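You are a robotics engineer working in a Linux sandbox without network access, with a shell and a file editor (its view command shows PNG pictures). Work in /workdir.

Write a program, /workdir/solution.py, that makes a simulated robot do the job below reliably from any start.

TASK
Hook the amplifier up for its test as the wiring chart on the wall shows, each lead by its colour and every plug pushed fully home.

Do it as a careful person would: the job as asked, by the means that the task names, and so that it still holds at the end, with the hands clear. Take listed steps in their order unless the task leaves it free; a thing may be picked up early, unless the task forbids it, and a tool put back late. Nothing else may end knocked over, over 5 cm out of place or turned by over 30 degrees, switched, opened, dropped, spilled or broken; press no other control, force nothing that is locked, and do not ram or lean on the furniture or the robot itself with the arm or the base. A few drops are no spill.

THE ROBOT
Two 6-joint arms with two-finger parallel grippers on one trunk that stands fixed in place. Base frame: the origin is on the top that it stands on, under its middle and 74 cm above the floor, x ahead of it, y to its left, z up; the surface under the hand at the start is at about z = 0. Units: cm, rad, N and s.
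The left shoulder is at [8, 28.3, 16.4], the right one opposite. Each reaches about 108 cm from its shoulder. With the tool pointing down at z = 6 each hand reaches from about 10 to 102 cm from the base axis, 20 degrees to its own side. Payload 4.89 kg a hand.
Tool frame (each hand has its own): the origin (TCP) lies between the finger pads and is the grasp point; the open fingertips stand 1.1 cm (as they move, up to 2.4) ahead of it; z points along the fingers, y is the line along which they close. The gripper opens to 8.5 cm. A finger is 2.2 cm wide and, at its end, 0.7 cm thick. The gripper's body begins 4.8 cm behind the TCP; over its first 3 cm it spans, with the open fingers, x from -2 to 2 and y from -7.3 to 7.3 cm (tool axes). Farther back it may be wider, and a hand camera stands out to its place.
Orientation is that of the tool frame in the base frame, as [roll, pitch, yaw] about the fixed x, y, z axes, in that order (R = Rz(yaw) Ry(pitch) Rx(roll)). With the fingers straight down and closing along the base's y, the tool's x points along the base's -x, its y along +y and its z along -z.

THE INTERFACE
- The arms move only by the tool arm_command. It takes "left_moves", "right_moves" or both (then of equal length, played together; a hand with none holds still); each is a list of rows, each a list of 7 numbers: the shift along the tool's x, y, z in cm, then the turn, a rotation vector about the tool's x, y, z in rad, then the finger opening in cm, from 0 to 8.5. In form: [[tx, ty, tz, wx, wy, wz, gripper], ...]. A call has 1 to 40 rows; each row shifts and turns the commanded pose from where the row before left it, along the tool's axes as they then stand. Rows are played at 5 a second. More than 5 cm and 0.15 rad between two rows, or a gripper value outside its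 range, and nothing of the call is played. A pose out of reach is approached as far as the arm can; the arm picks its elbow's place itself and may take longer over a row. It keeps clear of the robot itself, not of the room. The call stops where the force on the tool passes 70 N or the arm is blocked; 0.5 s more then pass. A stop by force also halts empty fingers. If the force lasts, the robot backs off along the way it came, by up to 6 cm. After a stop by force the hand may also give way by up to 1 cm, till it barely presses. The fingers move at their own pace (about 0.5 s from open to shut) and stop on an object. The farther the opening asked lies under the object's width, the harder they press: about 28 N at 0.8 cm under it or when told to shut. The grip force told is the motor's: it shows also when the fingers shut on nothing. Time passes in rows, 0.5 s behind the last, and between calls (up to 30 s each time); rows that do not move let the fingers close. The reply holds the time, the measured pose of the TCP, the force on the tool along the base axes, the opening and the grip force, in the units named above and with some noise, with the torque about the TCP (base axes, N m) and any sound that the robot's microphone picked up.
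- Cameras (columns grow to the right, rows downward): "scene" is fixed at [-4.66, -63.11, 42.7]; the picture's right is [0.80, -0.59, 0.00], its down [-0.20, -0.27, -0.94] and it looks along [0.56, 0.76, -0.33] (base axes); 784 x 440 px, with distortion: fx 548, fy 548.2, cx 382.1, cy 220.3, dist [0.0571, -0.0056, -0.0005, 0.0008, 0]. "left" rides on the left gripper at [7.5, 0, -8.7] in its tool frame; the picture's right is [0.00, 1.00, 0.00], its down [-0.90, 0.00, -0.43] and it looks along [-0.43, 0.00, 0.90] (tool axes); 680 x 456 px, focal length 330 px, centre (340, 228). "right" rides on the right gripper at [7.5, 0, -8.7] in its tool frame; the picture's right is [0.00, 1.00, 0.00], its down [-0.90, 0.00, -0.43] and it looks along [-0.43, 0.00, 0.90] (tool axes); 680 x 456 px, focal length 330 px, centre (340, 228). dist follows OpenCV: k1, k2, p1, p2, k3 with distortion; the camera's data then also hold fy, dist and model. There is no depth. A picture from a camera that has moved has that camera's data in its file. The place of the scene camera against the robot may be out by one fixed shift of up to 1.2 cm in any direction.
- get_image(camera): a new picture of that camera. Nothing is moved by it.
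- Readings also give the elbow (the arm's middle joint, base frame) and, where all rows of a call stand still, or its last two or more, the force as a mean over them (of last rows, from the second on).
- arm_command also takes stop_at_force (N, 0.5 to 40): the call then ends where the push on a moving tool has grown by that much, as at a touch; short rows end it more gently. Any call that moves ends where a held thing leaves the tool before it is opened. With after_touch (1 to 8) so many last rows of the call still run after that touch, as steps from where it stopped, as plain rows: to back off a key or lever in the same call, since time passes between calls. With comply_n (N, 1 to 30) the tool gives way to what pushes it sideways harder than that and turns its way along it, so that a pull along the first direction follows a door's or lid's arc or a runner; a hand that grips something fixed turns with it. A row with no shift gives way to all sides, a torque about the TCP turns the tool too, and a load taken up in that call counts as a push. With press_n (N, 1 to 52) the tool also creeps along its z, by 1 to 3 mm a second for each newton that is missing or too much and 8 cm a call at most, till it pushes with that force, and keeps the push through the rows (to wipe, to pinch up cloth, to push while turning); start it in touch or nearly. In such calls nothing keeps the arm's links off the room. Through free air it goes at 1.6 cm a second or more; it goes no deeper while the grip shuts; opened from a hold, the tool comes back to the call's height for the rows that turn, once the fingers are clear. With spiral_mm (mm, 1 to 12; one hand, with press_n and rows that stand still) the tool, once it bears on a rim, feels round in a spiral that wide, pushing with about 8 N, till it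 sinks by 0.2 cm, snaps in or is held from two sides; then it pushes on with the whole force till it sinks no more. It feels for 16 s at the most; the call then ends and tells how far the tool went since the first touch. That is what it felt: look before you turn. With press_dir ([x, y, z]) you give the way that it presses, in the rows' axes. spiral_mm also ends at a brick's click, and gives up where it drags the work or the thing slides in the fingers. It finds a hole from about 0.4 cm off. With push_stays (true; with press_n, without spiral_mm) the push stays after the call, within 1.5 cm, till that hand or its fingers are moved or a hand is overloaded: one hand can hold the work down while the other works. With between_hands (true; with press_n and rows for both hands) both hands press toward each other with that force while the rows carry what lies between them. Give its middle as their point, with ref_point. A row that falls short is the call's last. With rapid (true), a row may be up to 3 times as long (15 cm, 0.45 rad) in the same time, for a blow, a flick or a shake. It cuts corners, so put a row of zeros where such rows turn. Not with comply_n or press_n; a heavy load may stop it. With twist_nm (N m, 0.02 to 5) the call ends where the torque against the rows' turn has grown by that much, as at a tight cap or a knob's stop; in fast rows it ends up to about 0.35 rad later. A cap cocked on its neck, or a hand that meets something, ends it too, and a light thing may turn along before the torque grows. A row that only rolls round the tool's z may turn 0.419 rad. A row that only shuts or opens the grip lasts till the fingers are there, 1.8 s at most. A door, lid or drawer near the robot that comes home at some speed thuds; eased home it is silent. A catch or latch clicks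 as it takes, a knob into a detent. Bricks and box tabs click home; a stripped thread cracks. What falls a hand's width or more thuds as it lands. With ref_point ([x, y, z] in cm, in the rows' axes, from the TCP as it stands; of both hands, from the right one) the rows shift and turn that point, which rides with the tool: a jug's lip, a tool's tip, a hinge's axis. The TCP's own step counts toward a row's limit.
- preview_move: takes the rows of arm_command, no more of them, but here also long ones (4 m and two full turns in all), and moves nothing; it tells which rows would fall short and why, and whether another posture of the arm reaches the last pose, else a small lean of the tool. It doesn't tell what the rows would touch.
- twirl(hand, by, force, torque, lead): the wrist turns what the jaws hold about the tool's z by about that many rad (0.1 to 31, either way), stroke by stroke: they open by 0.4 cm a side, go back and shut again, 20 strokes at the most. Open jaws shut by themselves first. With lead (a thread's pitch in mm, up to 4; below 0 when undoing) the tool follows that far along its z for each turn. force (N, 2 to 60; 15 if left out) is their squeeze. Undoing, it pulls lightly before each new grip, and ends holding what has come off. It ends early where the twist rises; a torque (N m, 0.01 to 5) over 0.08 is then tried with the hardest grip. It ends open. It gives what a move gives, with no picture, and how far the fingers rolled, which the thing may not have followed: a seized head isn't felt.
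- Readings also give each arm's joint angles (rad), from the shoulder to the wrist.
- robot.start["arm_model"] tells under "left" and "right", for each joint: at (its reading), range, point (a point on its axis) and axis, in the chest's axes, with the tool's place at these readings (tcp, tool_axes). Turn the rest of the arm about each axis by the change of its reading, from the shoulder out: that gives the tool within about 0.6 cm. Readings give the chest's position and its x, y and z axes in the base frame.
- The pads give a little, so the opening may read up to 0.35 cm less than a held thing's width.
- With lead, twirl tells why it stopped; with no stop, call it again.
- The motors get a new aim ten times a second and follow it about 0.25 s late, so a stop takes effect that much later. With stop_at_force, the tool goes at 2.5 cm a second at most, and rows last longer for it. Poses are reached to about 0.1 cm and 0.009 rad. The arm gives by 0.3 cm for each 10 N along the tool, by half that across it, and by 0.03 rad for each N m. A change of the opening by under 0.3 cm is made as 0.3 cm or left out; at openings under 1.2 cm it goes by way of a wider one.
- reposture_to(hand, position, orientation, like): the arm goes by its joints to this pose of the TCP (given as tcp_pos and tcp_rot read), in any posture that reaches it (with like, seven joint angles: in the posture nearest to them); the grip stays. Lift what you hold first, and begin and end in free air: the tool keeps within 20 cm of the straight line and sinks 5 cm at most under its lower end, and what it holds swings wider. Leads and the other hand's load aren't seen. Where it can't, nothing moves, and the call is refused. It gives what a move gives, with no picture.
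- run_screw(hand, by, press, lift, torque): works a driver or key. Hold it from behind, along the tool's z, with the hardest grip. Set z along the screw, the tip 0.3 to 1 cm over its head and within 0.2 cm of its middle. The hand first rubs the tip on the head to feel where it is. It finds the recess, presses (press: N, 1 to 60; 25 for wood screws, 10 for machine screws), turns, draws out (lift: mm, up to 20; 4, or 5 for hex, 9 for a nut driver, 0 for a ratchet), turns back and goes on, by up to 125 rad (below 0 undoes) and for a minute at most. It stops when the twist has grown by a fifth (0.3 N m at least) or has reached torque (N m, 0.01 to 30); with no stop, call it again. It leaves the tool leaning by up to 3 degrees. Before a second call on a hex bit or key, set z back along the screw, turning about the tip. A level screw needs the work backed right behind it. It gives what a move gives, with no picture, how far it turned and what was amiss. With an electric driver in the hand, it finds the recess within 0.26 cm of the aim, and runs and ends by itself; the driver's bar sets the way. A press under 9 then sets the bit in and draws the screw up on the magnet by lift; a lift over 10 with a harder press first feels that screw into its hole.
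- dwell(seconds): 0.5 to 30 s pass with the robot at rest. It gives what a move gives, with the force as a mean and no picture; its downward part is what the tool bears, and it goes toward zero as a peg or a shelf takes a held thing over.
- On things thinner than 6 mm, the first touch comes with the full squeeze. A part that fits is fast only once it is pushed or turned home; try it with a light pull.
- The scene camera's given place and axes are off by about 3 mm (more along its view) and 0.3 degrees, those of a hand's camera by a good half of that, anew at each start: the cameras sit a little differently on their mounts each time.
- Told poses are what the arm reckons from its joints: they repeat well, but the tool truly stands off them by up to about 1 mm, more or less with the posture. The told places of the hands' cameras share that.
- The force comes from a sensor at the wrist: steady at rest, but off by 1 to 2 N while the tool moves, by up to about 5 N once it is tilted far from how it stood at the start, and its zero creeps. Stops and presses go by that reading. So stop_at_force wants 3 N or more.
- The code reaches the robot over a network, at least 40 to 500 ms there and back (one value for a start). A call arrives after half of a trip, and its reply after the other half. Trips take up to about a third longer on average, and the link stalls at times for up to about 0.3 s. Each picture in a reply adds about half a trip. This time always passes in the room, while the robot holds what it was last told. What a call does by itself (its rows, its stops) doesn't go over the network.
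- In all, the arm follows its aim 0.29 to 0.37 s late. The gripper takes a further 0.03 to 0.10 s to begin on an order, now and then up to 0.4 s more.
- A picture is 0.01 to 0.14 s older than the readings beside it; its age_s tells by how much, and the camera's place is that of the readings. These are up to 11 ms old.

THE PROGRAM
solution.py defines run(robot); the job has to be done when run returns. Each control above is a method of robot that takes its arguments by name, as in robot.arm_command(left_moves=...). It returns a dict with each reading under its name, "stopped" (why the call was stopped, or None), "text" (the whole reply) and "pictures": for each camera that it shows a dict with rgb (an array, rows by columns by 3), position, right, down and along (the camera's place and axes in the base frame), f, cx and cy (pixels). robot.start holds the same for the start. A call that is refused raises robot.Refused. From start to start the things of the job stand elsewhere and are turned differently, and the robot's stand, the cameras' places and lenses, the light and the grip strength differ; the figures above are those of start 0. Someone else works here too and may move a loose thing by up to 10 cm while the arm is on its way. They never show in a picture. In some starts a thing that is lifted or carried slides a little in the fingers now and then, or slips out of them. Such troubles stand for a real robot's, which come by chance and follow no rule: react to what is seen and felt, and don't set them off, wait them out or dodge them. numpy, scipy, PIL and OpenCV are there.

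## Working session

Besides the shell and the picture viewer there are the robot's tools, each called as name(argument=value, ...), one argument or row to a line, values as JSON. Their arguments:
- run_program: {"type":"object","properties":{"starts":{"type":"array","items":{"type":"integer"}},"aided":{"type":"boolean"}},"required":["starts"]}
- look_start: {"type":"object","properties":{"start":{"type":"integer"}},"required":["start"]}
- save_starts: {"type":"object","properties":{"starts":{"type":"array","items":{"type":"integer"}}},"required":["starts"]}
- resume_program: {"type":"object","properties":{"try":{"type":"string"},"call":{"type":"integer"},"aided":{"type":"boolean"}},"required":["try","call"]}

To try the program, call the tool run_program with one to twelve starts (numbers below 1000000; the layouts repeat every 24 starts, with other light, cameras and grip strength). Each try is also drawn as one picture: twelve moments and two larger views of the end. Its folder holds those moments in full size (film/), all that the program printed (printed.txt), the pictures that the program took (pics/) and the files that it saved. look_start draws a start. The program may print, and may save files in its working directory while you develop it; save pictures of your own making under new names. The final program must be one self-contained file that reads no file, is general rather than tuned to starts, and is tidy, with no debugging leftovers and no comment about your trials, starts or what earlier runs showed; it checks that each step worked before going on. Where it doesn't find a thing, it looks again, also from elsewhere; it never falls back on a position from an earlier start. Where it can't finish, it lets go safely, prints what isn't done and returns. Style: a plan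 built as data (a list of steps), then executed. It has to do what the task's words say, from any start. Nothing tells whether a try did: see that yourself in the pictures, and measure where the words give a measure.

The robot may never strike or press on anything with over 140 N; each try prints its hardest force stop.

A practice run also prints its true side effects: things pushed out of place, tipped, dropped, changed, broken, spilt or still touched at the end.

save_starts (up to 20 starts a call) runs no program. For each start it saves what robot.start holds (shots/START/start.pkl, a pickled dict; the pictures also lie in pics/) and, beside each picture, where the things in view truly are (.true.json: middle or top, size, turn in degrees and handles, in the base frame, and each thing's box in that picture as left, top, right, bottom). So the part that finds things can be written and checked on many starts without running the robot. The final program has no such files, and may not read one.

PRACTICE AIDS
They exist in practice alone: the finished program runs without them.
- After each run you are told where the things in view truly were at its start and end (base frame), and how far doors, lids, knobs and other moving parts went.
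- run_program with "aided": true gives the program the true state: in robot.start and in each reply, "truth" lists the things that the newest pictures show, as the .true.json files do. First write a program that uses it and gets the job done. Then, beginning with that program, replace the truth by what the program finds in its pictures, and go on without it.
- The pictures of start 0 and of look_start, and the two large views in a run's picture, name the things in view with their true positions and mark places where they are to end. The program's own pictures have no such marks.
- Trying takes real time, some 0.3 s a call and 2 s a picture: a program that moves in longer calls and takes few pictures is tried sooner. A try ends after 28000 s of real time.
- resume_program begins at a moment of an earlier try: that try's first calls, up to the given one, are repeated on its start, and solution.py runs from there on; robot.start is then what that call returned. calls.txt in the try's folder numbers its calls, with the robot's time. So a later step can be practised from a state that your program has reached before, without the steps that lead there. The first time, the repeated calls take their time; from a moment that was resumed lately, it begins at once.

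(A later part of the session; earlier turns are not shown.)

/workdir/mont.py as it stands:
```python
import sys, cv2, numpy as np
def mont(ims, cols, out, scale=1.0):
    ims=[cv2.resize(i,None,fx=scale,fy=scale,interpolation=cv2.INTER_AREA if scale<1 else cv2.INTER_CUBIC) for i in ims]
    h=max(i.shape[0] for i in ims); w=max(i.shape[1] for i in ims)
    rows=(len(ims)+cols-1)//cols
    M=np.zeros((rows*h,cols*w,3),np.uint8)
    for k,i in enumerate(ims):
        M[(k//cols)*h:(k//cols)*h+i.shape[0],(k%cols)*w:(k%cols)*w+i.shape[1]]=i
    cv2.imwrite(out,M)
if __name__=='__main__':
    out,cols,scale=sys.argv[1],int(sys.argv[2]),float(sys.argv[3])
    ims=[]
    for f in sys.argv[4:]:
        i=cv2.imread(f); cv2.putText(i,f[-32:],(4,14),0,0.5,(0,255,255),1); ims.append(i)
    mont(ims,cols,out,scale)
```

View /workdir/v/s0.png

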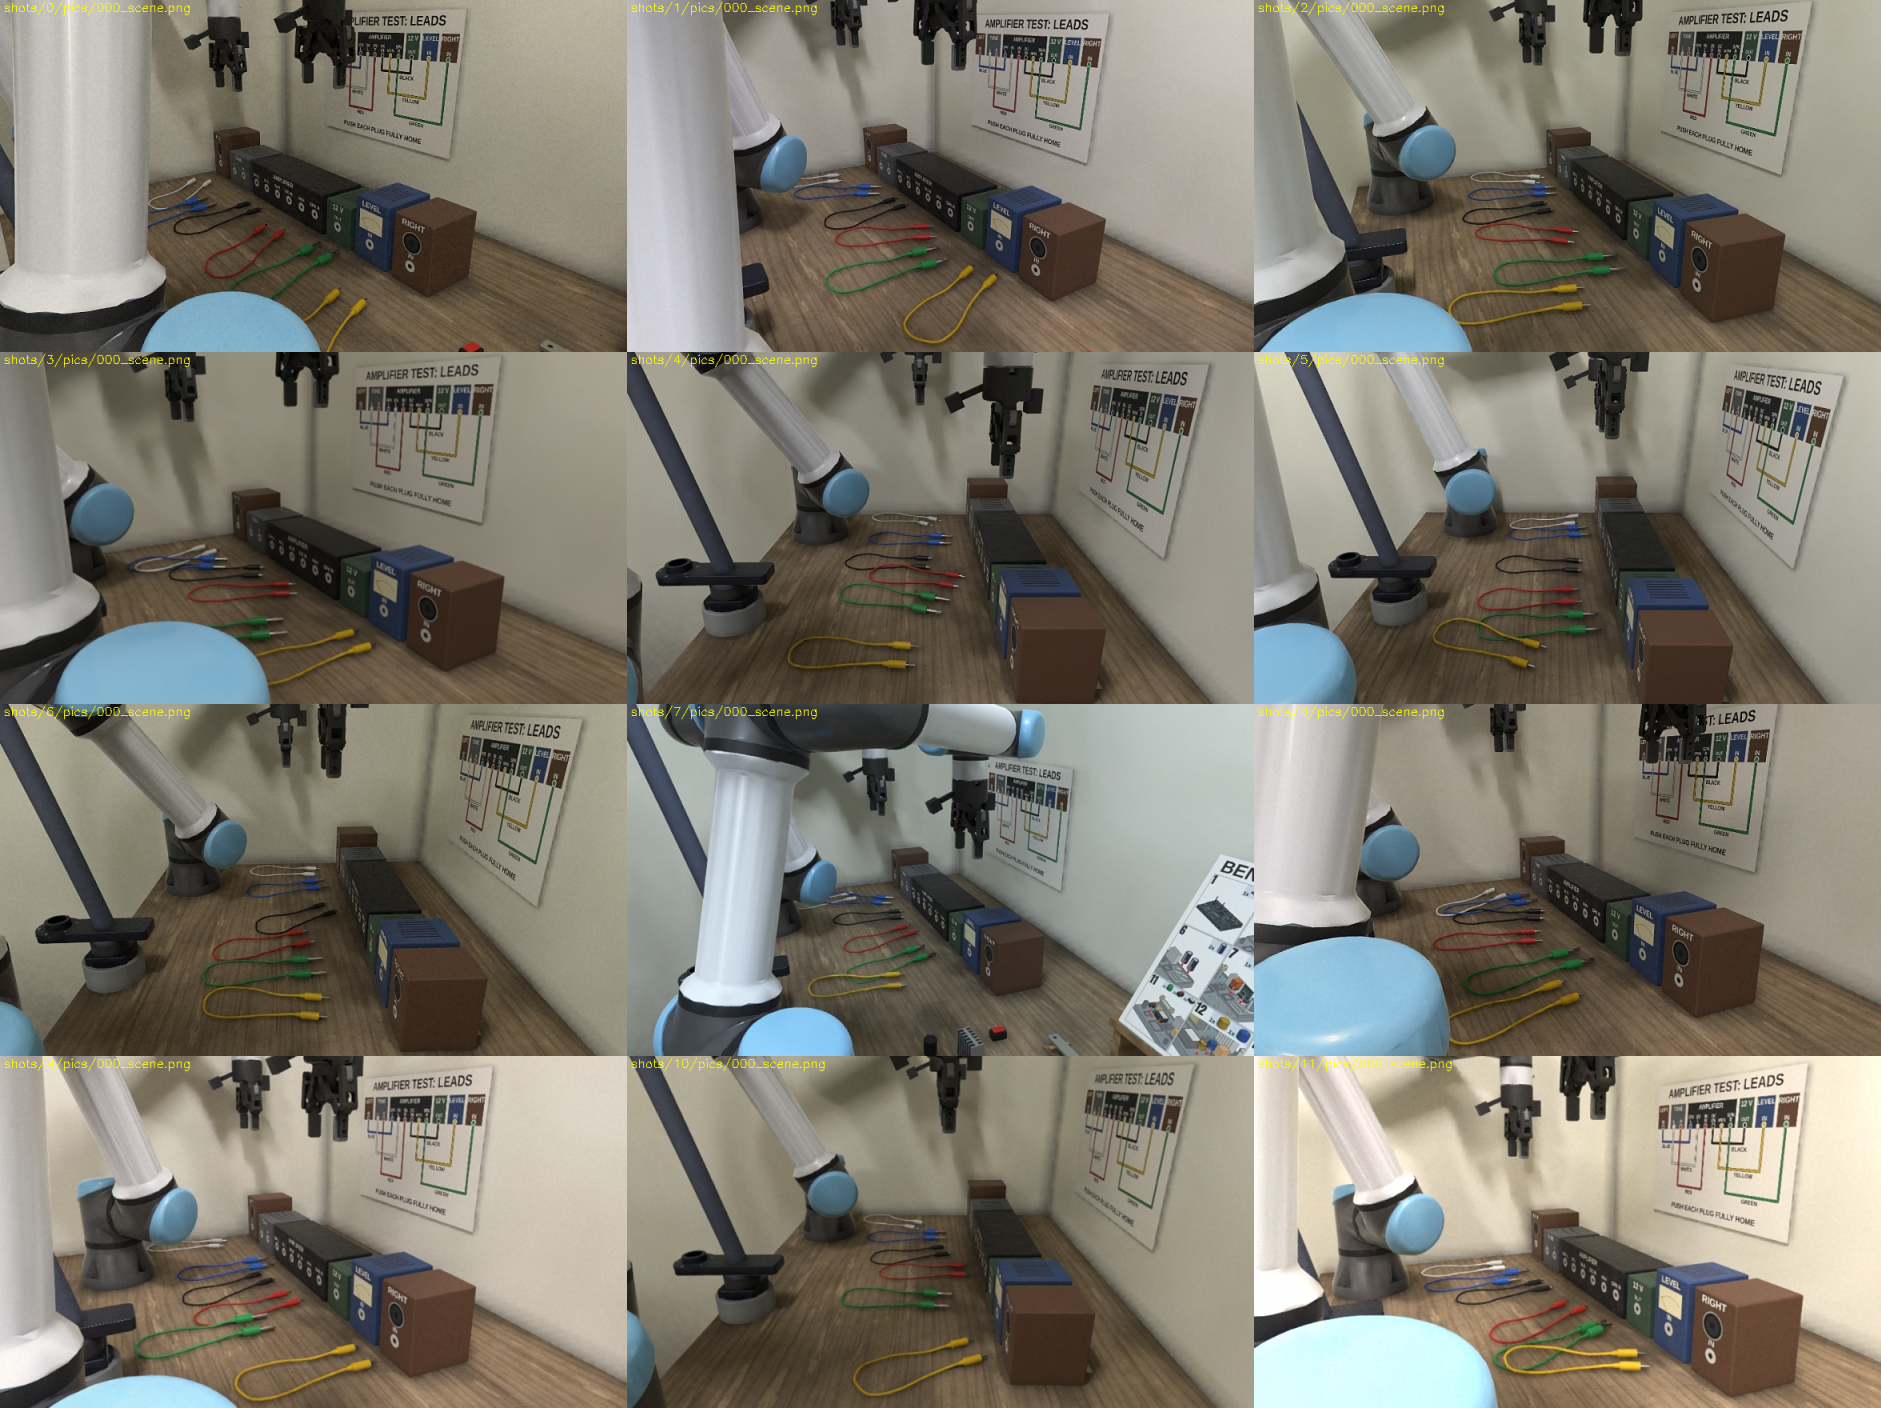

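View /workdir/v/s1.png

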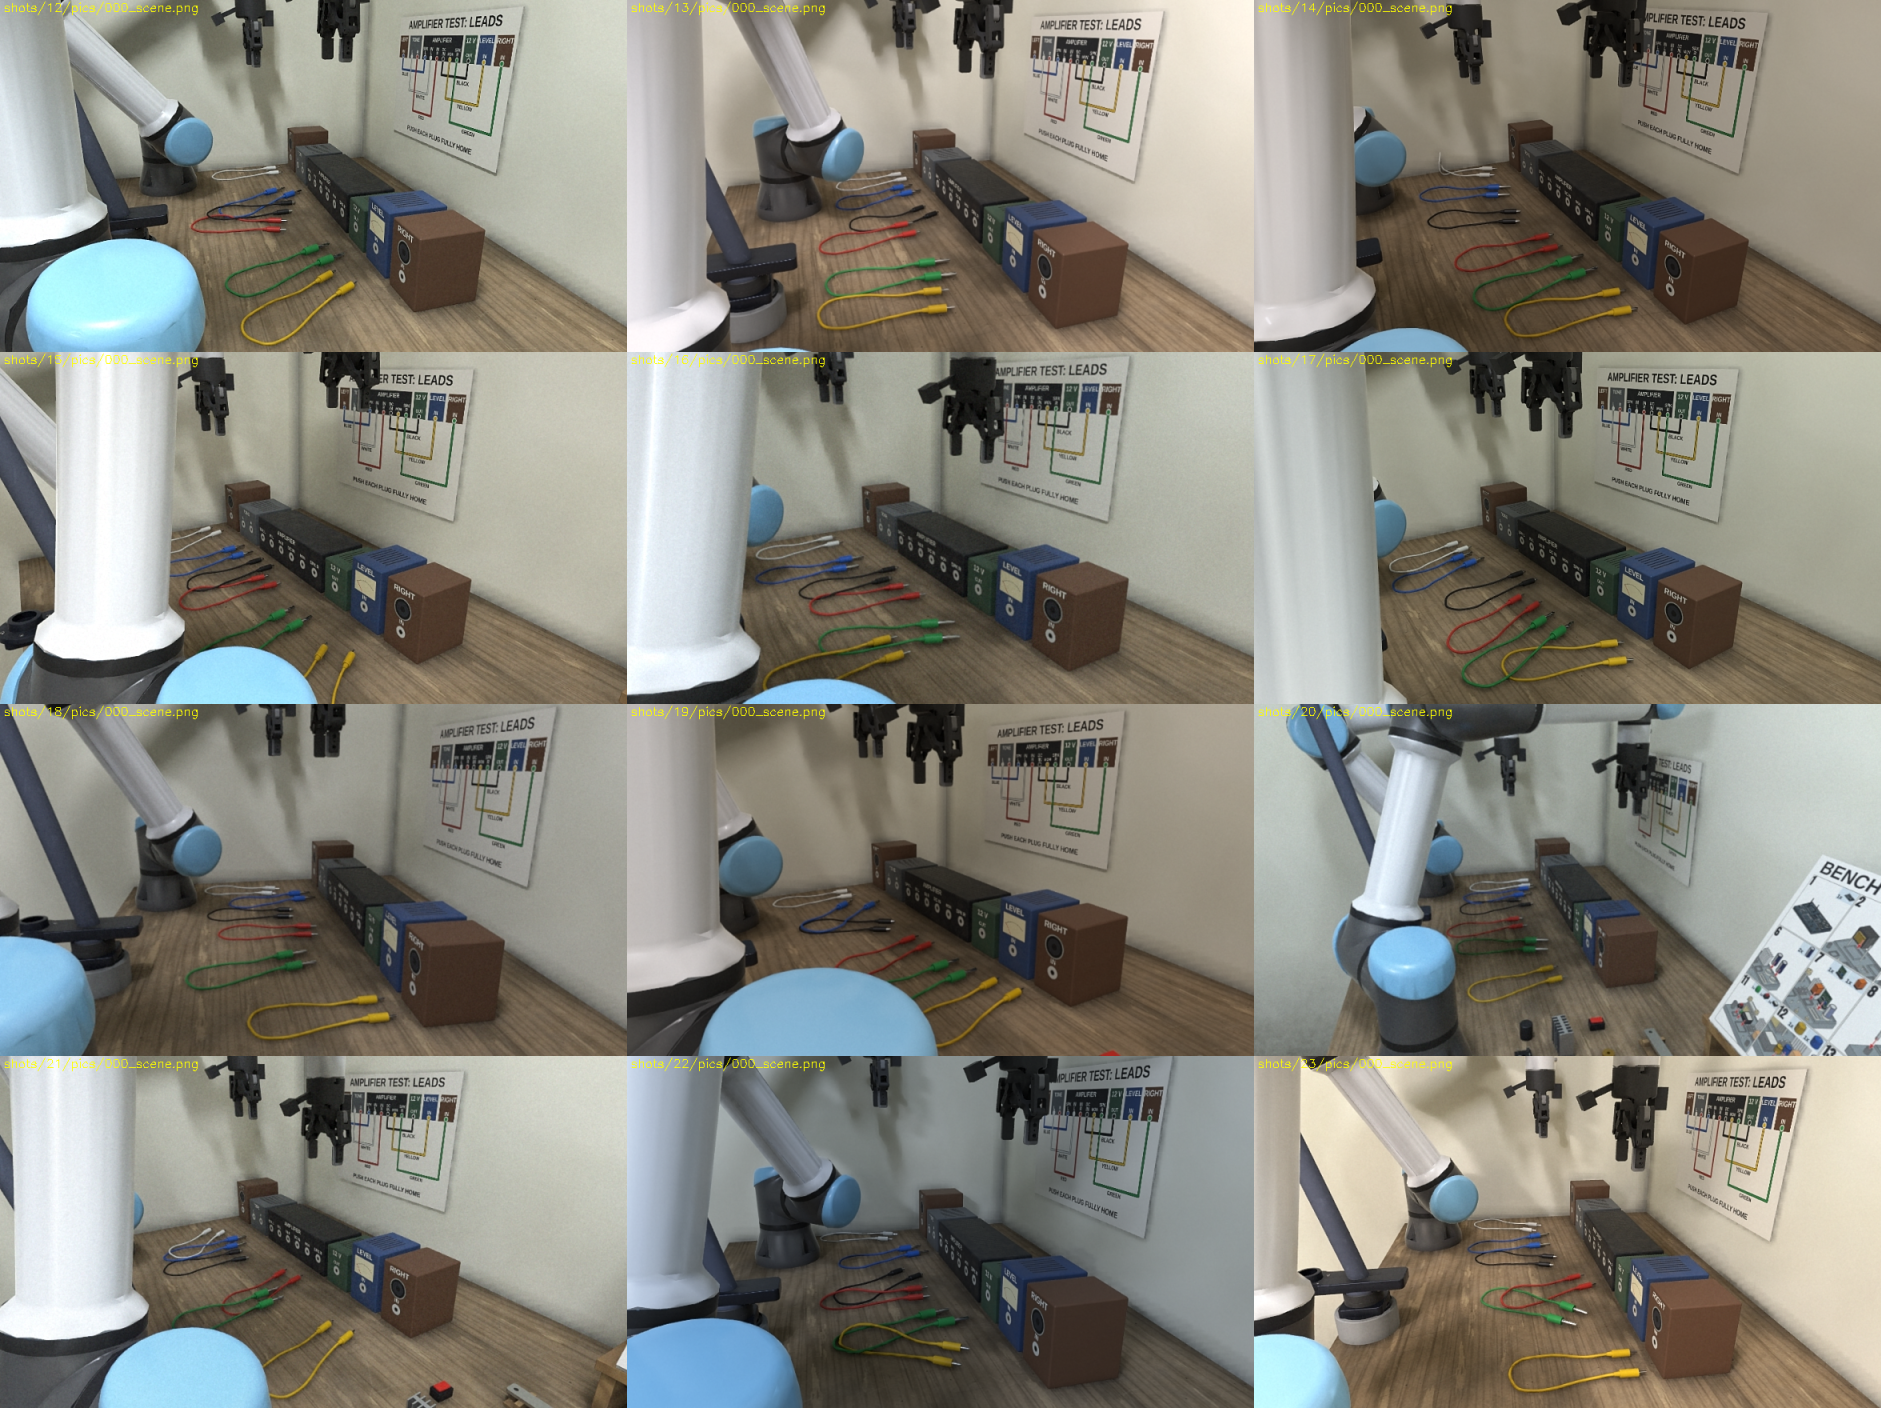

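```bash
cd /workdir; python mont.py v/s0.png 4 0.7 $(for i in 1 2 3 4 5 6 7 8 ; do echo shots/$i/pics/000_right.png shots/$i/pics/000_left.png; done)
python - <<'E'
import json,pickle
for s in range(24):
    d=pickle.load(open(f'shots/{s}/start.pkl','rb'))
    seen={}
    for c in ('scene','left','right'):
        for t in json.load(open(f'shots/{s}/pics/000_{c}.true.json'))['things']:
            seen[(t['name'],tuple(t['centre']))]=t
    print(s,d['left_tcp_pos'],d['right_tcp_pos'],d['left_tcp_rot'],d['right_tcp_rot'],d['arm_model']['left']['point'][0],d['arm_model']['right']['point'][0],d['chest position'])
    print('   ',' | '.join(f"{k[0].split()[0]} {k[1][0]},{k[1][1]},{k[1][2]} y{t.get('yaw')}" for k,t in seen.items() if 'plug' in k[0]))
    o=[t for k,t in seen.items() if 'plug' not in k[0] and 'lead' not in k[0]]
    if o: print('   ',[(t['name'],t['centre']) for t in o])
E
```

```text
0 [44.59, 34.14, 27.85] [47.51, 1.25, 32.0] [-3.141, 0.0, 3.14] [3.141, 0.0, -3.141] [6.0, 42.0, 0.0] [6.0, -42.0, 0.0] [-0.0, -0.02, 16.39]
    blue 33.3,33.2,0.8 y89.0 | blue 33.2,28.4,0.8 y89.0 | white 38.2,47.3,0.6 y127.0 | white 41.1,43.4,0.6 y127.0 | red 38.0,10.4,0.6 y115.0 | red 40.0,6.1,0.6 y115.0 | black 41.6,24.2,0.6 y91.0 | black 41.6,19.4,0.6 y91.0 | yellow 35.1,-17.3,0.6 y108.0 | yellow 36.6,-21.8,0.6 y108.0
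1 [40.35, 50.61, 37.7] [38.65, 3.81, 37.23] [-3.14, 0.002, -3.14] [-3.141, 0.0, 3.141] [6.0, 42.0, 0.0] [6.0, -42.0, 0.0] [0.01, 0.0, 16.4]
    blue 41.1,43.9,0.8 y59.0 | blue 38.7,39.7,0.8 y59.0 | white 35.9,57.6,0.6 y73.0 | white 34.4,53.0,0.6 y73.0 | red 42.2,16.6,0.6 y65.0 | red 40.1,12.2,0.6 y65.0 | black 42.0,33.1,0.6 y95.0 | black 42.4,28.3,0.6 y95.0 | yellow 40.3,-2.6,0.6 y112.0 | yellow 42.2,-7.1,0.6 y112.0
2 [38.85, 40.43, 33.44] [38.82, -2.4, 37.61] [3.141, 0.0, -3.14] [-3.142, 0.0, -3.141] [6.0, 42.0, 0.0] [6.0, -42.0, 0.0] [0.01, 0.01, 16.39]
    blue 41.2,39.8,0.8 y75.0 | blue 40.0,35.2,0.8 y75.0 | white 42.0,49.5,0.6 y56.0 | white 39.3,45.5,0.6 y56.0 | red 38.0,13.2,0.6 y58.0 | red 35.5,9.1,0.6 y57.0 | black 36.7,29.5,0.6 y92.0 | black 36.8,24.7,0.6 y91.0 | yellow 30.9,-7.1,0.6 y79.0 | yellow 30.0,-11.8,0.6 y79.0
3 [30.9, 36.09, 33.39] [38.88, -2.04, 37.16] [3.14, 0.002, 3.141] [-3.142, 0.002, -3.141] [6.0, 42.0, 0.0] [6.0, -42.0, 0.0] [0.0, 0.01, 16.39]
    blue 35.1,33.8,0.8 y57.0 | blue 32.9,29.2,0.8 y54.0 | white 35.2,43.9,0.6 y105.0 | white 36.5,39.2,0.6 y106.0 | red 42.2,12.4,0.6 y63.0 | red 40.0,8.1,0.6 y63.0 | black 41.1,24.3,0.6 y60.0 | black 38.8,20.1,0.6 y60.0 | yellow 41.1,-11.1,0.6 y87.0 | yellow 40.9,-15.9,0.6 y87.0
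4 [33.52, 45.0, 36.02] [47.46, 1.16, 29.03] [-3.142, 0.0, -3.142] [3.141, 0.0, 3.141] [6.0, 42.0, 0.0] [6.0, -42.0, 0.0] [-0.01, -0.02, 16.42]
    blue 38.9,39.0,0.8 y81.0 | blue 38.1,34.3,0.8 y81.0 | white 37.4,52.8,0.6 y55.0 | white 34.7,48.9,0.6 y55.0 | red 41.1,16.4,0.6 y71.0 | red 39.5,11.9,0.6 y71.0 | black 34.1,25.3,0.6 y84.0 | black 33.5,20.5,0.6 y84.0 | yellow 31.1,-8.8,0.6 y83.0 | yellow 30.6,-13.5,0.6 y83.0
5 [41.75, 37.48, 30.01] [38.79, -0.92, 36.17] [-3.142, -0.002, 3.141] [-3.141, 0.0, -3.141] [6.0, 42.0, 0.0] [6.0, -42.0, 0.0] [0.01, -0.01, 16.4]
    blue 36.3,39.9,0.8 y96.0 | blue 36.7,35.2,0.8 y92.0 | white 36.0,49.3,0.6 y107.0 | white 34.7,43.7,0.6 y103.0 | red 32.8,6.9,0.6 y93.0 | red 33.1,2.1,0.6 y93.0 | black 34.5,20.1,0.6 y84.0 | black 34.1,15.4,0.6 y84.0 | yellow 26.4,-11.1,0.6 y67.0 | yellow 24.7,-15.8,0.6 y64.0
6 [32.21, 45.94, 33.24] [38.87, 0.73, 37.61] [3.142, 0.0, -3.141] [3.14, 0.0, 3.141] [6.0, 42.0, 0.0] [6.0, -42.0, 0.0] [0.02, 0.01, 16.4]
    blue 39.4,42.3,0.8 y99.0 | blue 40.1,37.5,0.8 y99.0 | white 39.6,52.5,0.6 y80.0 | white 38.8,47.7,0.6 y80.0 | red 33.8,13.3,0.6 y104.0 | red 35.0,8.7,0.6 y104.0 | black 39.6,26.4,0.6 y118.0 | black 41.8,22.1,0.6 y118.0 | yellow 36.0,-8.9,0.6 y80.0 | yellow 35.1,-13.7,0.6 y80.0
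7 [38.99, 51.03, 29.59] [47.32, 4.02, 28.44] [3.142, 0.0, -3.142] [3.141, 0.002, -3.141] [6.0, 42.0, 0.0] [6.0, -42.0, 0.0] [-0.0, -0.0, 16.4]
    blue 40.6,52.0,0.8 y62.0 | blue 38.3,47.8,0.8 y62.0 | white 30.3,59.6,0.6 y92.0 | white 30.5,54.8,0.6 y92.0 | red 39.2,28.2,0.6 y104.0 | red 40.3,23.5,0.6 y104.0 | black 40.5,39.7,0.6 y78.0 | black 39.5,35.0,0.6 y78.0 | yellow 29.6,4.2,0.6 y78.0 | yellow 28.7,-0.4,0.6 y76.0
8 [40.16, 39.16, 37.3] [55.91, -4.62, 35.24] [-3.142, 0.0, 3.14] [3.141, 0.0, -3.14] [6.0, 42.0, 0.0] [6.0, -42.0, 0.0] [-0.0, 0.01, 16.4]
    blue 41.1,34.3,0.8 y99.0 | blue 41.1,29.4,0.7 y90.0 | white 35.9,42.2,0.6 y125.0 | white 37.3,36.4,0.6 y119.0 | red 35.9,11.4,0.6 y73.0 | red 34.5,6.8,0.6 y73.0 | black 41.3,22.4,0.6 y70.0 | black 39.5,18.1,0.6 y68.0 | yellow 32.3,-10.9,0.6 y100.0 | yellow 33.1,-15.6,0.6 y100.0
9 [40.64, 51.6, 32.72] [38.65, 3.71, 33.72] [3.142, 0.0, 3.142] [3.142, 0.0, -3.142] [6.0, 42.0, 0.0] [6.0, -42.0, 0.0] [-0.01, -0.0, 16.42]
    blue 37.3,38.8,0.8 y87.0 | blue 37.0,34.1,0.8 y87.0 | white 32.5,58.8,0.6 y68.0 | white 30.7,54.3,0.6 y68.0 | red 35.6,17.3,0.6 y99.0 | red 36.3,12.6,0.6 y99.0 | black 33.8,29.5,0.6 y104.0 | black 35.0,24.9,0.6 y104.0 | yellow 37.6,-6.6,0.6 y88.0 | yellow 37.4,-11.4,0.6 y88.0
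10 [39.16, 40.18, 33.63] [38.73, 3.09, 35.38] [-3.141, 0.0, 3.141] [3.142, 0.0, 3.141] [6.0, 42.0, 0.0] [6.0, -42.0, 0.0] [0.02, 0.0, 16.4]
    blue 36.8,41.0,0.8 y89.0 | blue 36.8,36.2,0.8 y89.0 | white 32.1,49.7,0.6 y61.0 | white 29.7,45.5,0.6 y61.0 | red 42.3,18.5,0.6 y90.0 | red 42.3,13.7,0.6 y90.0 | black 37.6,29.8,0.6 y103.0 | black 38.7,25.2,0.6 y103.0 | yellow 40.7,-11.7,0.6 y111.0 | yellow 42.5,-16.2,0.6 y111.0
11 [40.21, 44.56, 28.54] [38.62, 4.3, 36.3] [-3.141, 0.0, -3.141] [3.142, 0.003, -3.141] [6.0, 42.0, 0.0] [6.0, -42.0, 0.0] [-0.0, -0.0, 16.4]
    blue 37.7,39.7,0.8 y94.0 | blue 33.7,34.0,0.8 y87.0 | white 35.6,49.7,0.6 y83.0 | white 35.1,44.9,0.6 y83.0 | red 39.4,16.3,0.6 y117.0 | red 41.6,12.1,0.6 y114.0 | black 39.2,30.8,0.6 y99.0 | black 39.6,26.2,0.6 y91.0 | yellow 41.2,-6.7,0.6 y69.0 | yellow 39.5,-10.3,0.6 y65.0
12 [30.08, 36.69, 33.55] [38.83, -0.25, 36.82] [-3.142, 0.0, -3.142] [3.139, 0.002, -3.141] [6.0, 42.0, 0.0] [6.0, -42.0, 0.0] [0.0, -0.01, 16.4]
    blue 32.9,28.9,0.8 y111.0 | blue 36.9,25.3,0.8 y118.0 | white 36.5,48.9,0.6 y88.0 | white 36.3,44.1,0.6 y88.0 | red 29.3,10.7,0.6 y70.0 | red 28.1,6.4,0.6 y68.0 | black 34.0,19.8,0.7 y89.0 | black 31.8,14.8,0.6 y90.0 | yellow 32.7,-13.8,0.6 y117.0 | yellow 34.9,-18.1,0.6 y117.0
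13 [38.08, 52.35, 37.64] [38.27, 6.34, 35.6] [-3.141, 0.0, -3.141] [3.142, 0.0, -3.141] [6.0, 42.0, 0.0] [6.0, -42.0, 0.0] [-0.01, 0.01, 16.4]
    blue 34.9,46.5,0.8 y103.0 | blue 36.0,41.8,0.8 y103.0 | white 36.2,57.5,0.6 y96.0 | white 36.6,52.7,0.6 y96.0 | red 29.3,23.8,0.6 y97.0 | red 29.9,19.0,0.6 y97.0 | black 35.2,31.2,0.6 y113.0 | black 37.1,26.9,0.6 y113.0 | yellow 28.2,-2.4,0.6 y81.0 | yellow 27.5,-7.1,0.6 y81.0
14 [32.74, 34.48, 29.81] [47.42, -1.62, 34.41] [-3.141, -0.002, -3.141] [3.141, 0.0, 3.141] [6.0, 42.0, 0.0] [6.0, -42.0, 0.0] [0.01, -0.01, 16.38]
    blue 38.1,34.8,0.8 y67.0 | blue 36.2,30.4,0.8 y67.0 | white 40.0,48.9,0.6 y64.0 | white 37.9,44.5,0.6 y64.0 | red 38.3,6.8,0.6 y87.0 | red 38.0,2.0,0.6 y87.0 | black 36.3,20.4,0.6 y66.0 | black 34.3,16.1,0.6 y66.0 | yellow 41.3,-15.2,0.6 y78.0 | yellow 40.3,-19.9,0.6 y78.0
15 [33.45, 33.63, 31.18] [47.48, 0.85, 38.43] [-3.141, 0.0, -3.14] [-3.141, 0.0, -3.142] [6.0, 42.0, 0.0] [6.0, -42.0, 0.0] [0.01, -0.01, 16.4]
    blue 35.9,32.0,0.8 y92.0 | blue 36.0,27.2,0.8 y92.0 | white 35.1,49.6,0.6 y108.0 | white 36.6,45.1,0.6 y108.0 | red 34.2,13.6,0.6 y86.0 | red 34.8,9.1,0.6 y86.0 | black 37.5,22.0,0.6 y94.0 | black 37.8,17.3,0.6 y94.0 | yellow 31.1,-15.9,0.6 y124.0 | yellow 33.8,-19.9,0.6 y124.0
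16 [36.05, 43.01, 36.38] [47.21, 4.5, 28.53] [3.142, 0.0, 3.14] [-3.14, 0.0, -3.138] [6.0, 42.0, 0.0] [6.0, -42.0, 0.0] [0.01, -0.01, 16.41]
    blue 35.3,35.2,0.8 y85.0 | blue 32.2,30.6,0.8 y82.0 | white 35.5,52.3,0.6 y91.0 | white 35.6,47.5,0.6 y91.0 | red 38.3,16.2,0.6 y78.0 | red 39.1,10.9,0.6 y78.0 | black 40.5,25.2,0.6 y89.0 | black 36.9,20.6,0.6 y93.0 | yellow 27.3,-0.8,0.6 y89.0 | yellow 27.1,-5.8,0.6 y88.0
17 [45.73, 44.31, 34.56] [38.51, 4.87, 35.63] [-3.141, 0.0, 3.141] [3.141, 0.0, -3.142] [6.0, 42.0, 0.0] [6.0, -42.0, 0.0] [0.01, -0.0, 16.4]
    blue 33.6,38.9,0.8 y105.0 | blue 34.8,34.2,0.8 y105.0 | white 35.0,48.1,0.6 y101.0 | white 35.9,43.4,0.6 y101.0 | red 34.8,12.9,0.6 y109.0 | red 36.4,8.3,0.6 y109.0 | black 40.4,22.6,0.6 y93.0 | black 40.6,17.8,0.6 y93.0 | yellow 41.0,-9.6,0.6 y67.0 | yellow 39.1,-14.0,0.6 y66.0
18 [34.9, 43.95, 38.06] [38.74, 3.5, 37.62] [3.142, 0.0, 3.141] [-3.141, 0.0, 3.14] [6.0, 42.0, 0.0] [6.0, -42.0, 0.0] [0.0, -0.01, 16.41]
    blue 40.7,41.8,0.8 y96.0 | blue 41.1,37.1,0.8 y96.0 | white 33.9,48.4,0.6 y73.0 | white 32.5,43.8,0.6 y73.0 | red 38.0,17.8,0.6 y81.0 | red 37.3,13.1,0.6 y81.0 | black 35.0,29.6,0.6 y80.0 | black 34.2,24.8,0.6 y80.0 | yellow 42.0,-13.8,0.6 y90.0 | yellow 42.0,-18.6,0.6 y90.0
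19 [41.02, 38.27, 37.2] [38.6, 4.56, 32.73] [3.141, -0.002, -3.142] [3.142, 0.0, -3.141] [6.0, 42.0, 0.0] [6.0, -42.0, 0.0] [-0.01, -0.01, 16.41]
    blue 33.4,40.6,0.8 y126.0 | blue 39.3,36.9,0.7 y122.0 | white 36.7,52.2,0.6 y85.0 | white 36.3,47.4,0.6 y85.0 | red 37.6,12.7,0.6 y104.0 | red 38.8,8.1,0.6 y104.0 | black 37.5,24.7,0.6 y57.0 | black 34.6,20.7,0.6 y58.0 | yellow 40.9,-10.2,0.6 y103.0 | yellow 42.0,-14.9,0.6 y103.0
20 [31.62, 35.4, 32.5] [56.11, -0.53, 33.07] [-3.141, 0.0, 3.14] [3.141, 0.002, 3.142] [6.0, 42.0, 0.0] [6.0, -42.0, 0.0] [-0.01, -0.0, 16.41]
    blue 36.3,34.3,0.7 y94.0 | blue 33.9,29.3,0.7 y97.0 | white 36.9,42.3,0.6 y88.0 | white 36.7,37.5,0.6 y88.0 | red 28.9,11.8,0.6 y93.0 | red 29.1,7.1,0.6 y93.0 | black 30.8,25.5,0.6 y88.0 | black 33.7,21.3,0.6 y94.0 | yellow 32.0,-16.3,0.6 y100.0 | yellow 32.8,-21.0,0.6 y100.0
21 [44.47, 34.27, 34.58] [47.44, 1.6, 28.16] [-3.141, 0.0, -3.14] [-3.141, 0.0, -3.14] [6.0, 42.0, 0.0] [6.0, -42.0, 0.0] [0.02, -0.01, 16.4]
    blue 38.7,33.2,0.8 y93.0 | blue 36.7,28.5,0.7 y90.0 | white 33.9,43.5,0.6 y126.0 | white 36.8,39.8,0.6 y127.0 | red 39.4,7.5,0.6 y112.0 | red 40.9,2.9,0.6 y108.0 | black 34.8,24.6,0.6 y84.0 | black 34.5,19.8,0.6 y81.0 | yellow 36.3,-15.9,0.6 y108.0 | yellow 37.8,-20.4,0.6 y108.0
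22 [30.61, 47.06, 36.7] [47.4, 2.79, 32.04] [-3.138, 0.0, 3.14] [3.141, 0.0, -3.141] [6.0, 42.0, 0.0] [6.0, -42.0, 0.0] [-0.0, 0.01, 16.38]
    blue 35.9,40.1,0.8 y102.0 | blue 36.9,35.5,0.8 y102.0 | white 32.9,54.1,0.6 y64.0 | white 30.8,49.8,0.6 y64.0 | red 32.0,14.7,0.6 y92.0 | red 31.3,10.7,0.6 y85.0 | black 29.8,24.8,0.6 y121.0 | black 33.2,20.9,0.6 y119.0 | yellow 32.9,-8.5,0.6 y59.0 | yellow 30.4,-12.2,0.6 y56.0
23 [36.67, 42.46, 29.67] [47.47, 0.73, 29.68] [3.141, 0.0, 3.141] [-3.142, 0.0, 3.141] [6.0, 42.0, 0.0] [6.0, -42.0, 0.0] [-0.01, -0.02, 16.39]
    blue 35.2,40.1,0.8 y104.0 | blue 34.4,32.9,0.8 y95.0 | white 34.7,49.9,0.6 y65.0 | white 32.7,45.6,0.6 y65.0 | red 40.6,13.1,0.6 y109.0 | red 42.2,8.5,0.6 y107.0 | black 36.0,25.5,0.6 y71.0 | black 34.5,20.8,0.6 y70.0 | yellow 43.0,-14.9,0.6 y88.0 | yellow 42.8,-19.7,0.6 y88.0
```

View /workdir/v/s0.png

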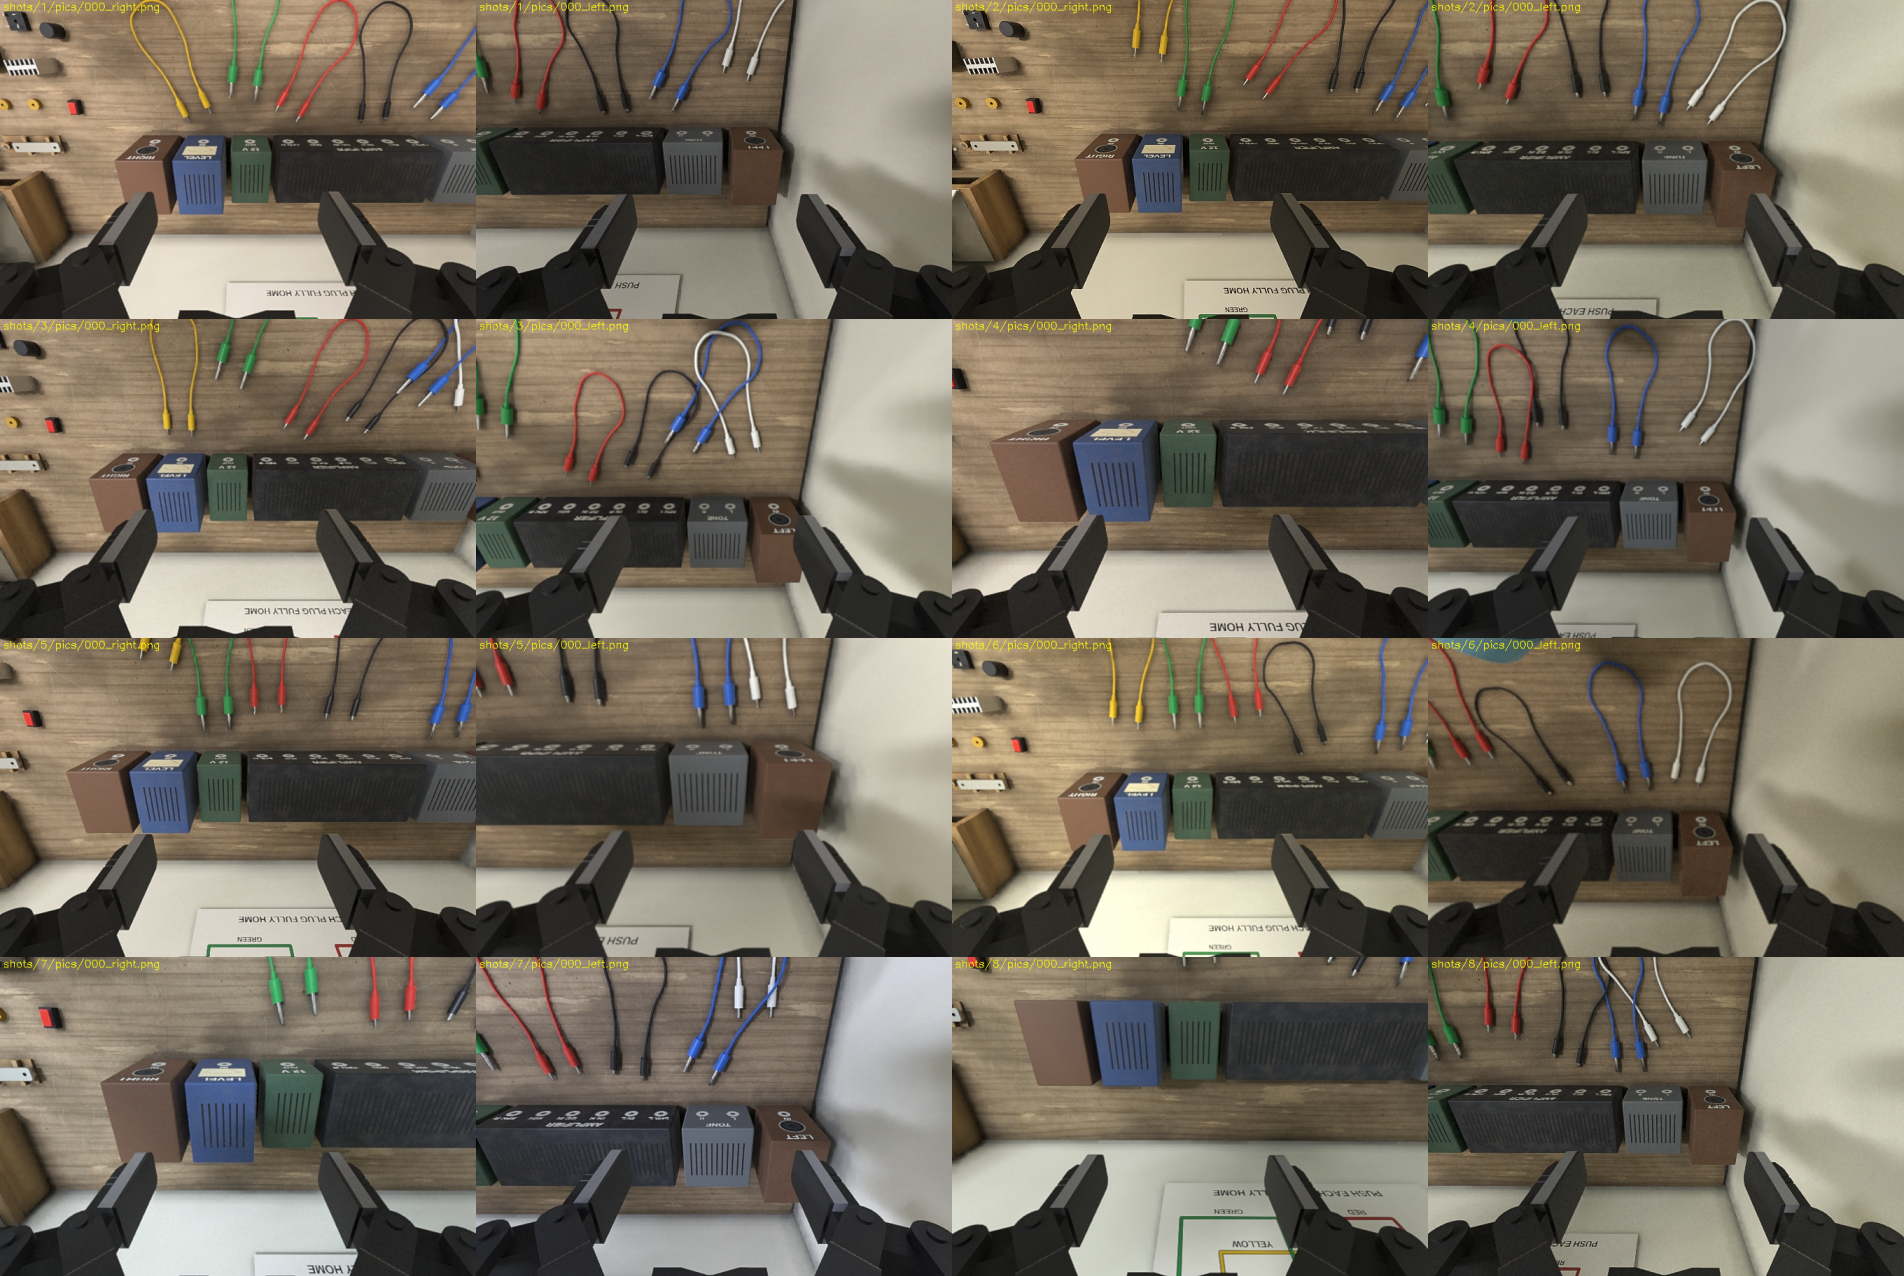

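```bash
cd /workdir; cat > base.py <<'E'
import numpy as np, cv2, time
from scipy.spatial.transform import Rotation as Rot

def tool_axes(tilt, heading=0.0):
    down = np.diag([-1.0, 1.0, -1.0])
    return Rot.from_euler('z', heading).as_matrix() @ Rot.from_euler('y', -tilt).as_matrix() @ down

class Arm:
    def __init__(s, robot, name):
        s.robot, s.name = robot, name
        s.take(robot.start); s.grip = 8.5
    def take(s, r):
        s.r = r
        s.p = np.array(r[s.name+'_tcp_pos'], float)
        s.R = Rot.from_euler('xyz', r[s.name+'_tcp_rot']).as_matrix()
    def rows(s, way, step=4.0, turn=0.14, grip=None):
        p, R = s.p, s.R; rows = []
        if grip is not None: s.grip = grip
        for q, Q in way:
            q = np.array(q, float)
            w = Rot.from_matrix(R.T @ Q).as_rotvec()
            n = int(max(1, np.ceil(np.linalg.norm(q-p)/step), np.ceil(np.linalg.norm(w)/turn)))
            for i in range(n):
                Ri = R @ Rot.from_rotvec(w*i/n).as_matrix()
                rows.append([*map(float, Ri.T @ (q-p)/n), *map(float, w/n), s.grip])
            p, R = q, Q
        return rows
    def send(s, rows, **kw):
        for i in range(0, len(rows), 40):
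            t=time.time()
            r = s.robot.arm_command(**{s.name+'_moves': rows[i:i+40]}, **kw)
            s.take(r)
            print(s.name, len(rows), 'rows', 't=%.1f'%r['time'], 'real %.1f'%(time.time()-t), s.p, r[s.name+'_tcp_rot'], 'F', r[s.name+'_force'], 'open', r[s.name+'_opening'], r[s.name+'_grip_force'], r['stopped'], list(r.get('pictures',{})))
            if r['stopped']: break
        return r
    def go(s, p, R, step=4.0, grip=None, **kw):
        return s.send(s.rows([(p, R)], step=step, grip=grip), **kw)
    def look(s, cam=None):
        t=time.time()
        r = s.robot.get_image(camera=cam or s.name)
        print('pic real %.1f'%(time.time()-t))
        return r['pictures'][cam or s.name]
E
cat base.py > solution.py; cat >> solution.py <<'E'
def run(robot):
    L, R = Arm(robot,'left'), Arm(robot,'right')
    d=np.radians
    r=R.go([36,-20,30], tool_axes(d(0))); print(r['text'])
    L.go([36,24,32], tool_axes(d(60))); L.look()
    L.go([48,24,34], tool_axes(d(60))); L.look()
    L.go([36,40,14], tool_axes(d(35))); L.look()
    L.go([42,42,8], tool_axes(d(35))); L.look()
    L.go([42,28,8], tool_axes(d(35))); L.look(); R.look(); R.look('scene')
    L.go([42,14,8], tool_axes(d(35))); L.look()
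    L.go([38,32,8], tool_axes(d(0))); L.look()
    L.go([45,22,6], tool_axes(d(-10))); L.look()
    L.go([36,40,25], tool_axes(d(0)))
    R.go([42,0,8], tool_axes(d(35))); R.look()
    R.go([42,-14,8], tool_axes(d(35))); R.look()
    R.go([42,-14,8], tool_axes(d(0)),grip=2.5); R.look()
    R.go([44,0,8], tool_axes(d(0)),grip=1.2); R.look()
    R.go([36,-10,25], tool_axes(d(-20)),grip=8.5); r=R.robot.get_image(camera='right'); print(r['text']); print(r.keys())
E
```

```text
(no output)
```

run_program(
  starts=[0],
  aided=true,
)

```text
start 0: the program ran to its end; ended at 26 s after 30 calls; force stops 0; side effects: none; picture: runs/003_start0/film.png
truly, at the start (base frame, cm): blue patch lead middle [21.3, 30.9, 0.3]; blue plug middle [33.3, 33.2, 0.8], turned 89.0 degrees; blue plug middle [33.2, 28.4, 0.8], turned 89.0 degrees; white patch lead middle [30.3, 39.3, 0.3]; white plug middle [38.2, 47.3, 0.6], turned 127.0 degrees; white plug middle [41.1, 43.4, 0.6], turned 127.0 degrees; red patch lead middle [28.9, 3.6, 0.3]; red plug middle [38.0, 10.4, 0.6], turned 115.0 degrees; red plug middle [40.0, 6.1, 0.6], turned 115.0 degrees; black patch lead middle [30.7, 21.6, 0.3]; black plug middle [41.6, 24.2, 0.6], turned 91.0 degrees; black plug middle [41.6, 19.4, 0.6], turned 91.0 degrees; yellow patch lead middle [25.2, -23.1, 0.3]; yellow plug middle [35.1, -17.3, 0.6], turned 108.0 degrees; yellow plug middle [36.6, -21.8, 0.6], turned 108.0 degrees; green patch lead middle [29.7, -6.9, 0.3]
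truly, at the end (base frame, cm): blue patch lead middle [21.3, 30.9, 0.3]; blue plug middle [33.3, 33.2, 0.8], turned 89.0 degrees; blue plug middle [33.2, 28.4, 0.8], turned 89.0 degrees; white patch lead middle [30.3, 39.3, 0.3]; white plug middle [38.2, 47.3, 0.6], turned 127.0 degrees; white plug middle [41.1, 43.4, 0.6], turned 127.0 degrees; red patch lead middle [28.9, 3.6, 0.3]; red plug middle [38.0, 10.4, 0.6], turned 115.0 degrees; red plug middle [40.0, 6.1, 0.6], turned 115.0 degrees; black patch lead middle [30.7, 21.6, 0.3]; black plug middle [41.6, 24.2, 0.6], turned 91.0 degrees; black plug middle [41.6, 19.4, 0.6], turned 91.0 degrees; yellow patch lead middle [25.2, -23.1, 0.3]; yellow plug middle [35.1, -17.3, 0.6], turned 108.0 degrees; yellow plug middle [36.6, -21.8, 0.6], turned 108.0 degrees; green patch lead middle [29.7, -6.9, 0.3]
_joint angles: [-0.147, -0.283, 0.0, 1.984, 1.702, 1.571, -0.147]
left_elbow: [-5.6, 39.59, 57.19]
right_tcp_pos: [35.94, -20.02, 30.01]
right_tcp_rot: [3.138, 0.002, 3.141]
right_force: [0.3, 0.0, -0.2]
right_torque: [0.0, 0.06, -0.01]
right_opening: 8.53
right_grip_force: 0.0
right_joint angles: [0.262, -0.351, 0.0, 1.976, 1.628, 1.569, 0.262]
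right_elbow: [-8.3, -45.1, 56.31]
right joints allow a turn about the tool's z of: [2.793, -3.316]
chest position: [-0.0, -0.02, 16.39]
chest axes: [[1.0, -0.0001, 0.0], [0.0001, 1.0, 0.0], [0.0, 0.0, 1.0]]
left 8 rows t=4.5 real 1.3 [36.53 24.84 31.96] [3.141, 0.995, -3.128] F [-1.4, 2.2, 0.5] open 8.53 0.0 stopped in row 8 (left hand): the arm was blocked (forearm on something outside); the commanded pose is now the measured one []
pic real 0.4
left 3 rows t=5.8 real 0.8 [48.05 24.   33.96] [-3.135, 1.044, -3.136] F [-1.9, 2.3, 0.6] open 8.53 0.1 None []
pic real 0.5
left 8 rows t=7.8 real 1.1 [39.48 35.51 19.72] [3.136, 0.74, 3.14] F [-1.6, 1.8, 0.6] open 8.53 0.0 None []
pic real 0.4
left 4 rows t=8.7 real 0.5 [39.49 35.5  19.76] [3.136, 0.736, 3.14] F [-1.4, 1.7, 0.4] open 8.53 0.0 None []
pic real 0.3
left 4 rows t=9.7 real 0.5 [39.49 35.5  19.76] [3.136, 0.736, 3.14] F [-1.4, 1.7, 0.4] open 8.53 0.0 None []
pic real 0.3
pic real 0.5
pic real 0.4
left 7 rows t=10.8 real 0.5 [39.52 35.33 19.65] [3.138, 0.736, 3.14] F [-1.2, 2.0, 0.6] open 8.53 0.0 None []
pic real 0.3
left 6 rows t=12.8 real 1.0 [37.94 31.97  8.01] [3.136, 0.002, 3.14] F [0.2, -0.2, 0.4] open 8.53 0.1 None []
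pic real 0.5
left 4 rows t=14.5 real 0.8 [45.04 21.99  6.07] [-3.14, -0.176, 3.14] F [-0.5, 0.1, 0.0] open 8.53 0.1 None []
pic real 0.3
left 7 rows t=16.6 real 1.1 [35.93 40.08 24.91] [-3.135, 0.003, 3.14] F [0.2, -0.1, -0.4] open 8.53 0.0 None []
right 8 rows t=18.9 real 1.4 [41.97 -0.    7.92] [-3.135, 0.609, -3.136] F [1.2, -0.5, 0.2] open 8.53 0.0 None []
pic real 0.4
right 4 rows t=20.4 real 0.8 [ 41.98 -14.03   7.95] [3.138, 0.611, 3.14] F [1.7, 0.0, -0.4] open 8.53 0.1 None []
pic real 0.4
right 5 rows t=22.2 real 0.9 [ 42.06 -13.95   8.06] [3.14, -0.002, 3.138] F [0.0, 0.6, 0.5] open 2.57 0.1 None []
pic real 0.5
right 4 rows t=23.7 real 0.9 [4.392e+01 1.000e-02 7.880e+00] [-3.14, -0.002, 3.138] F [0.3, 0.2, -0.1] open 1.16 0.0 None []
pic real 0.3
right 6 rows t=25.7 real 1.1 [ 35.96 -10.08  24.96] [3.136, -0.342, -3.133] F [-0.3, 0.4, 0.5] open 8.53 0.1 None []
taken
dict_keys(['stopped', 'text', 'taken', 'truth', 'pictures'])
```

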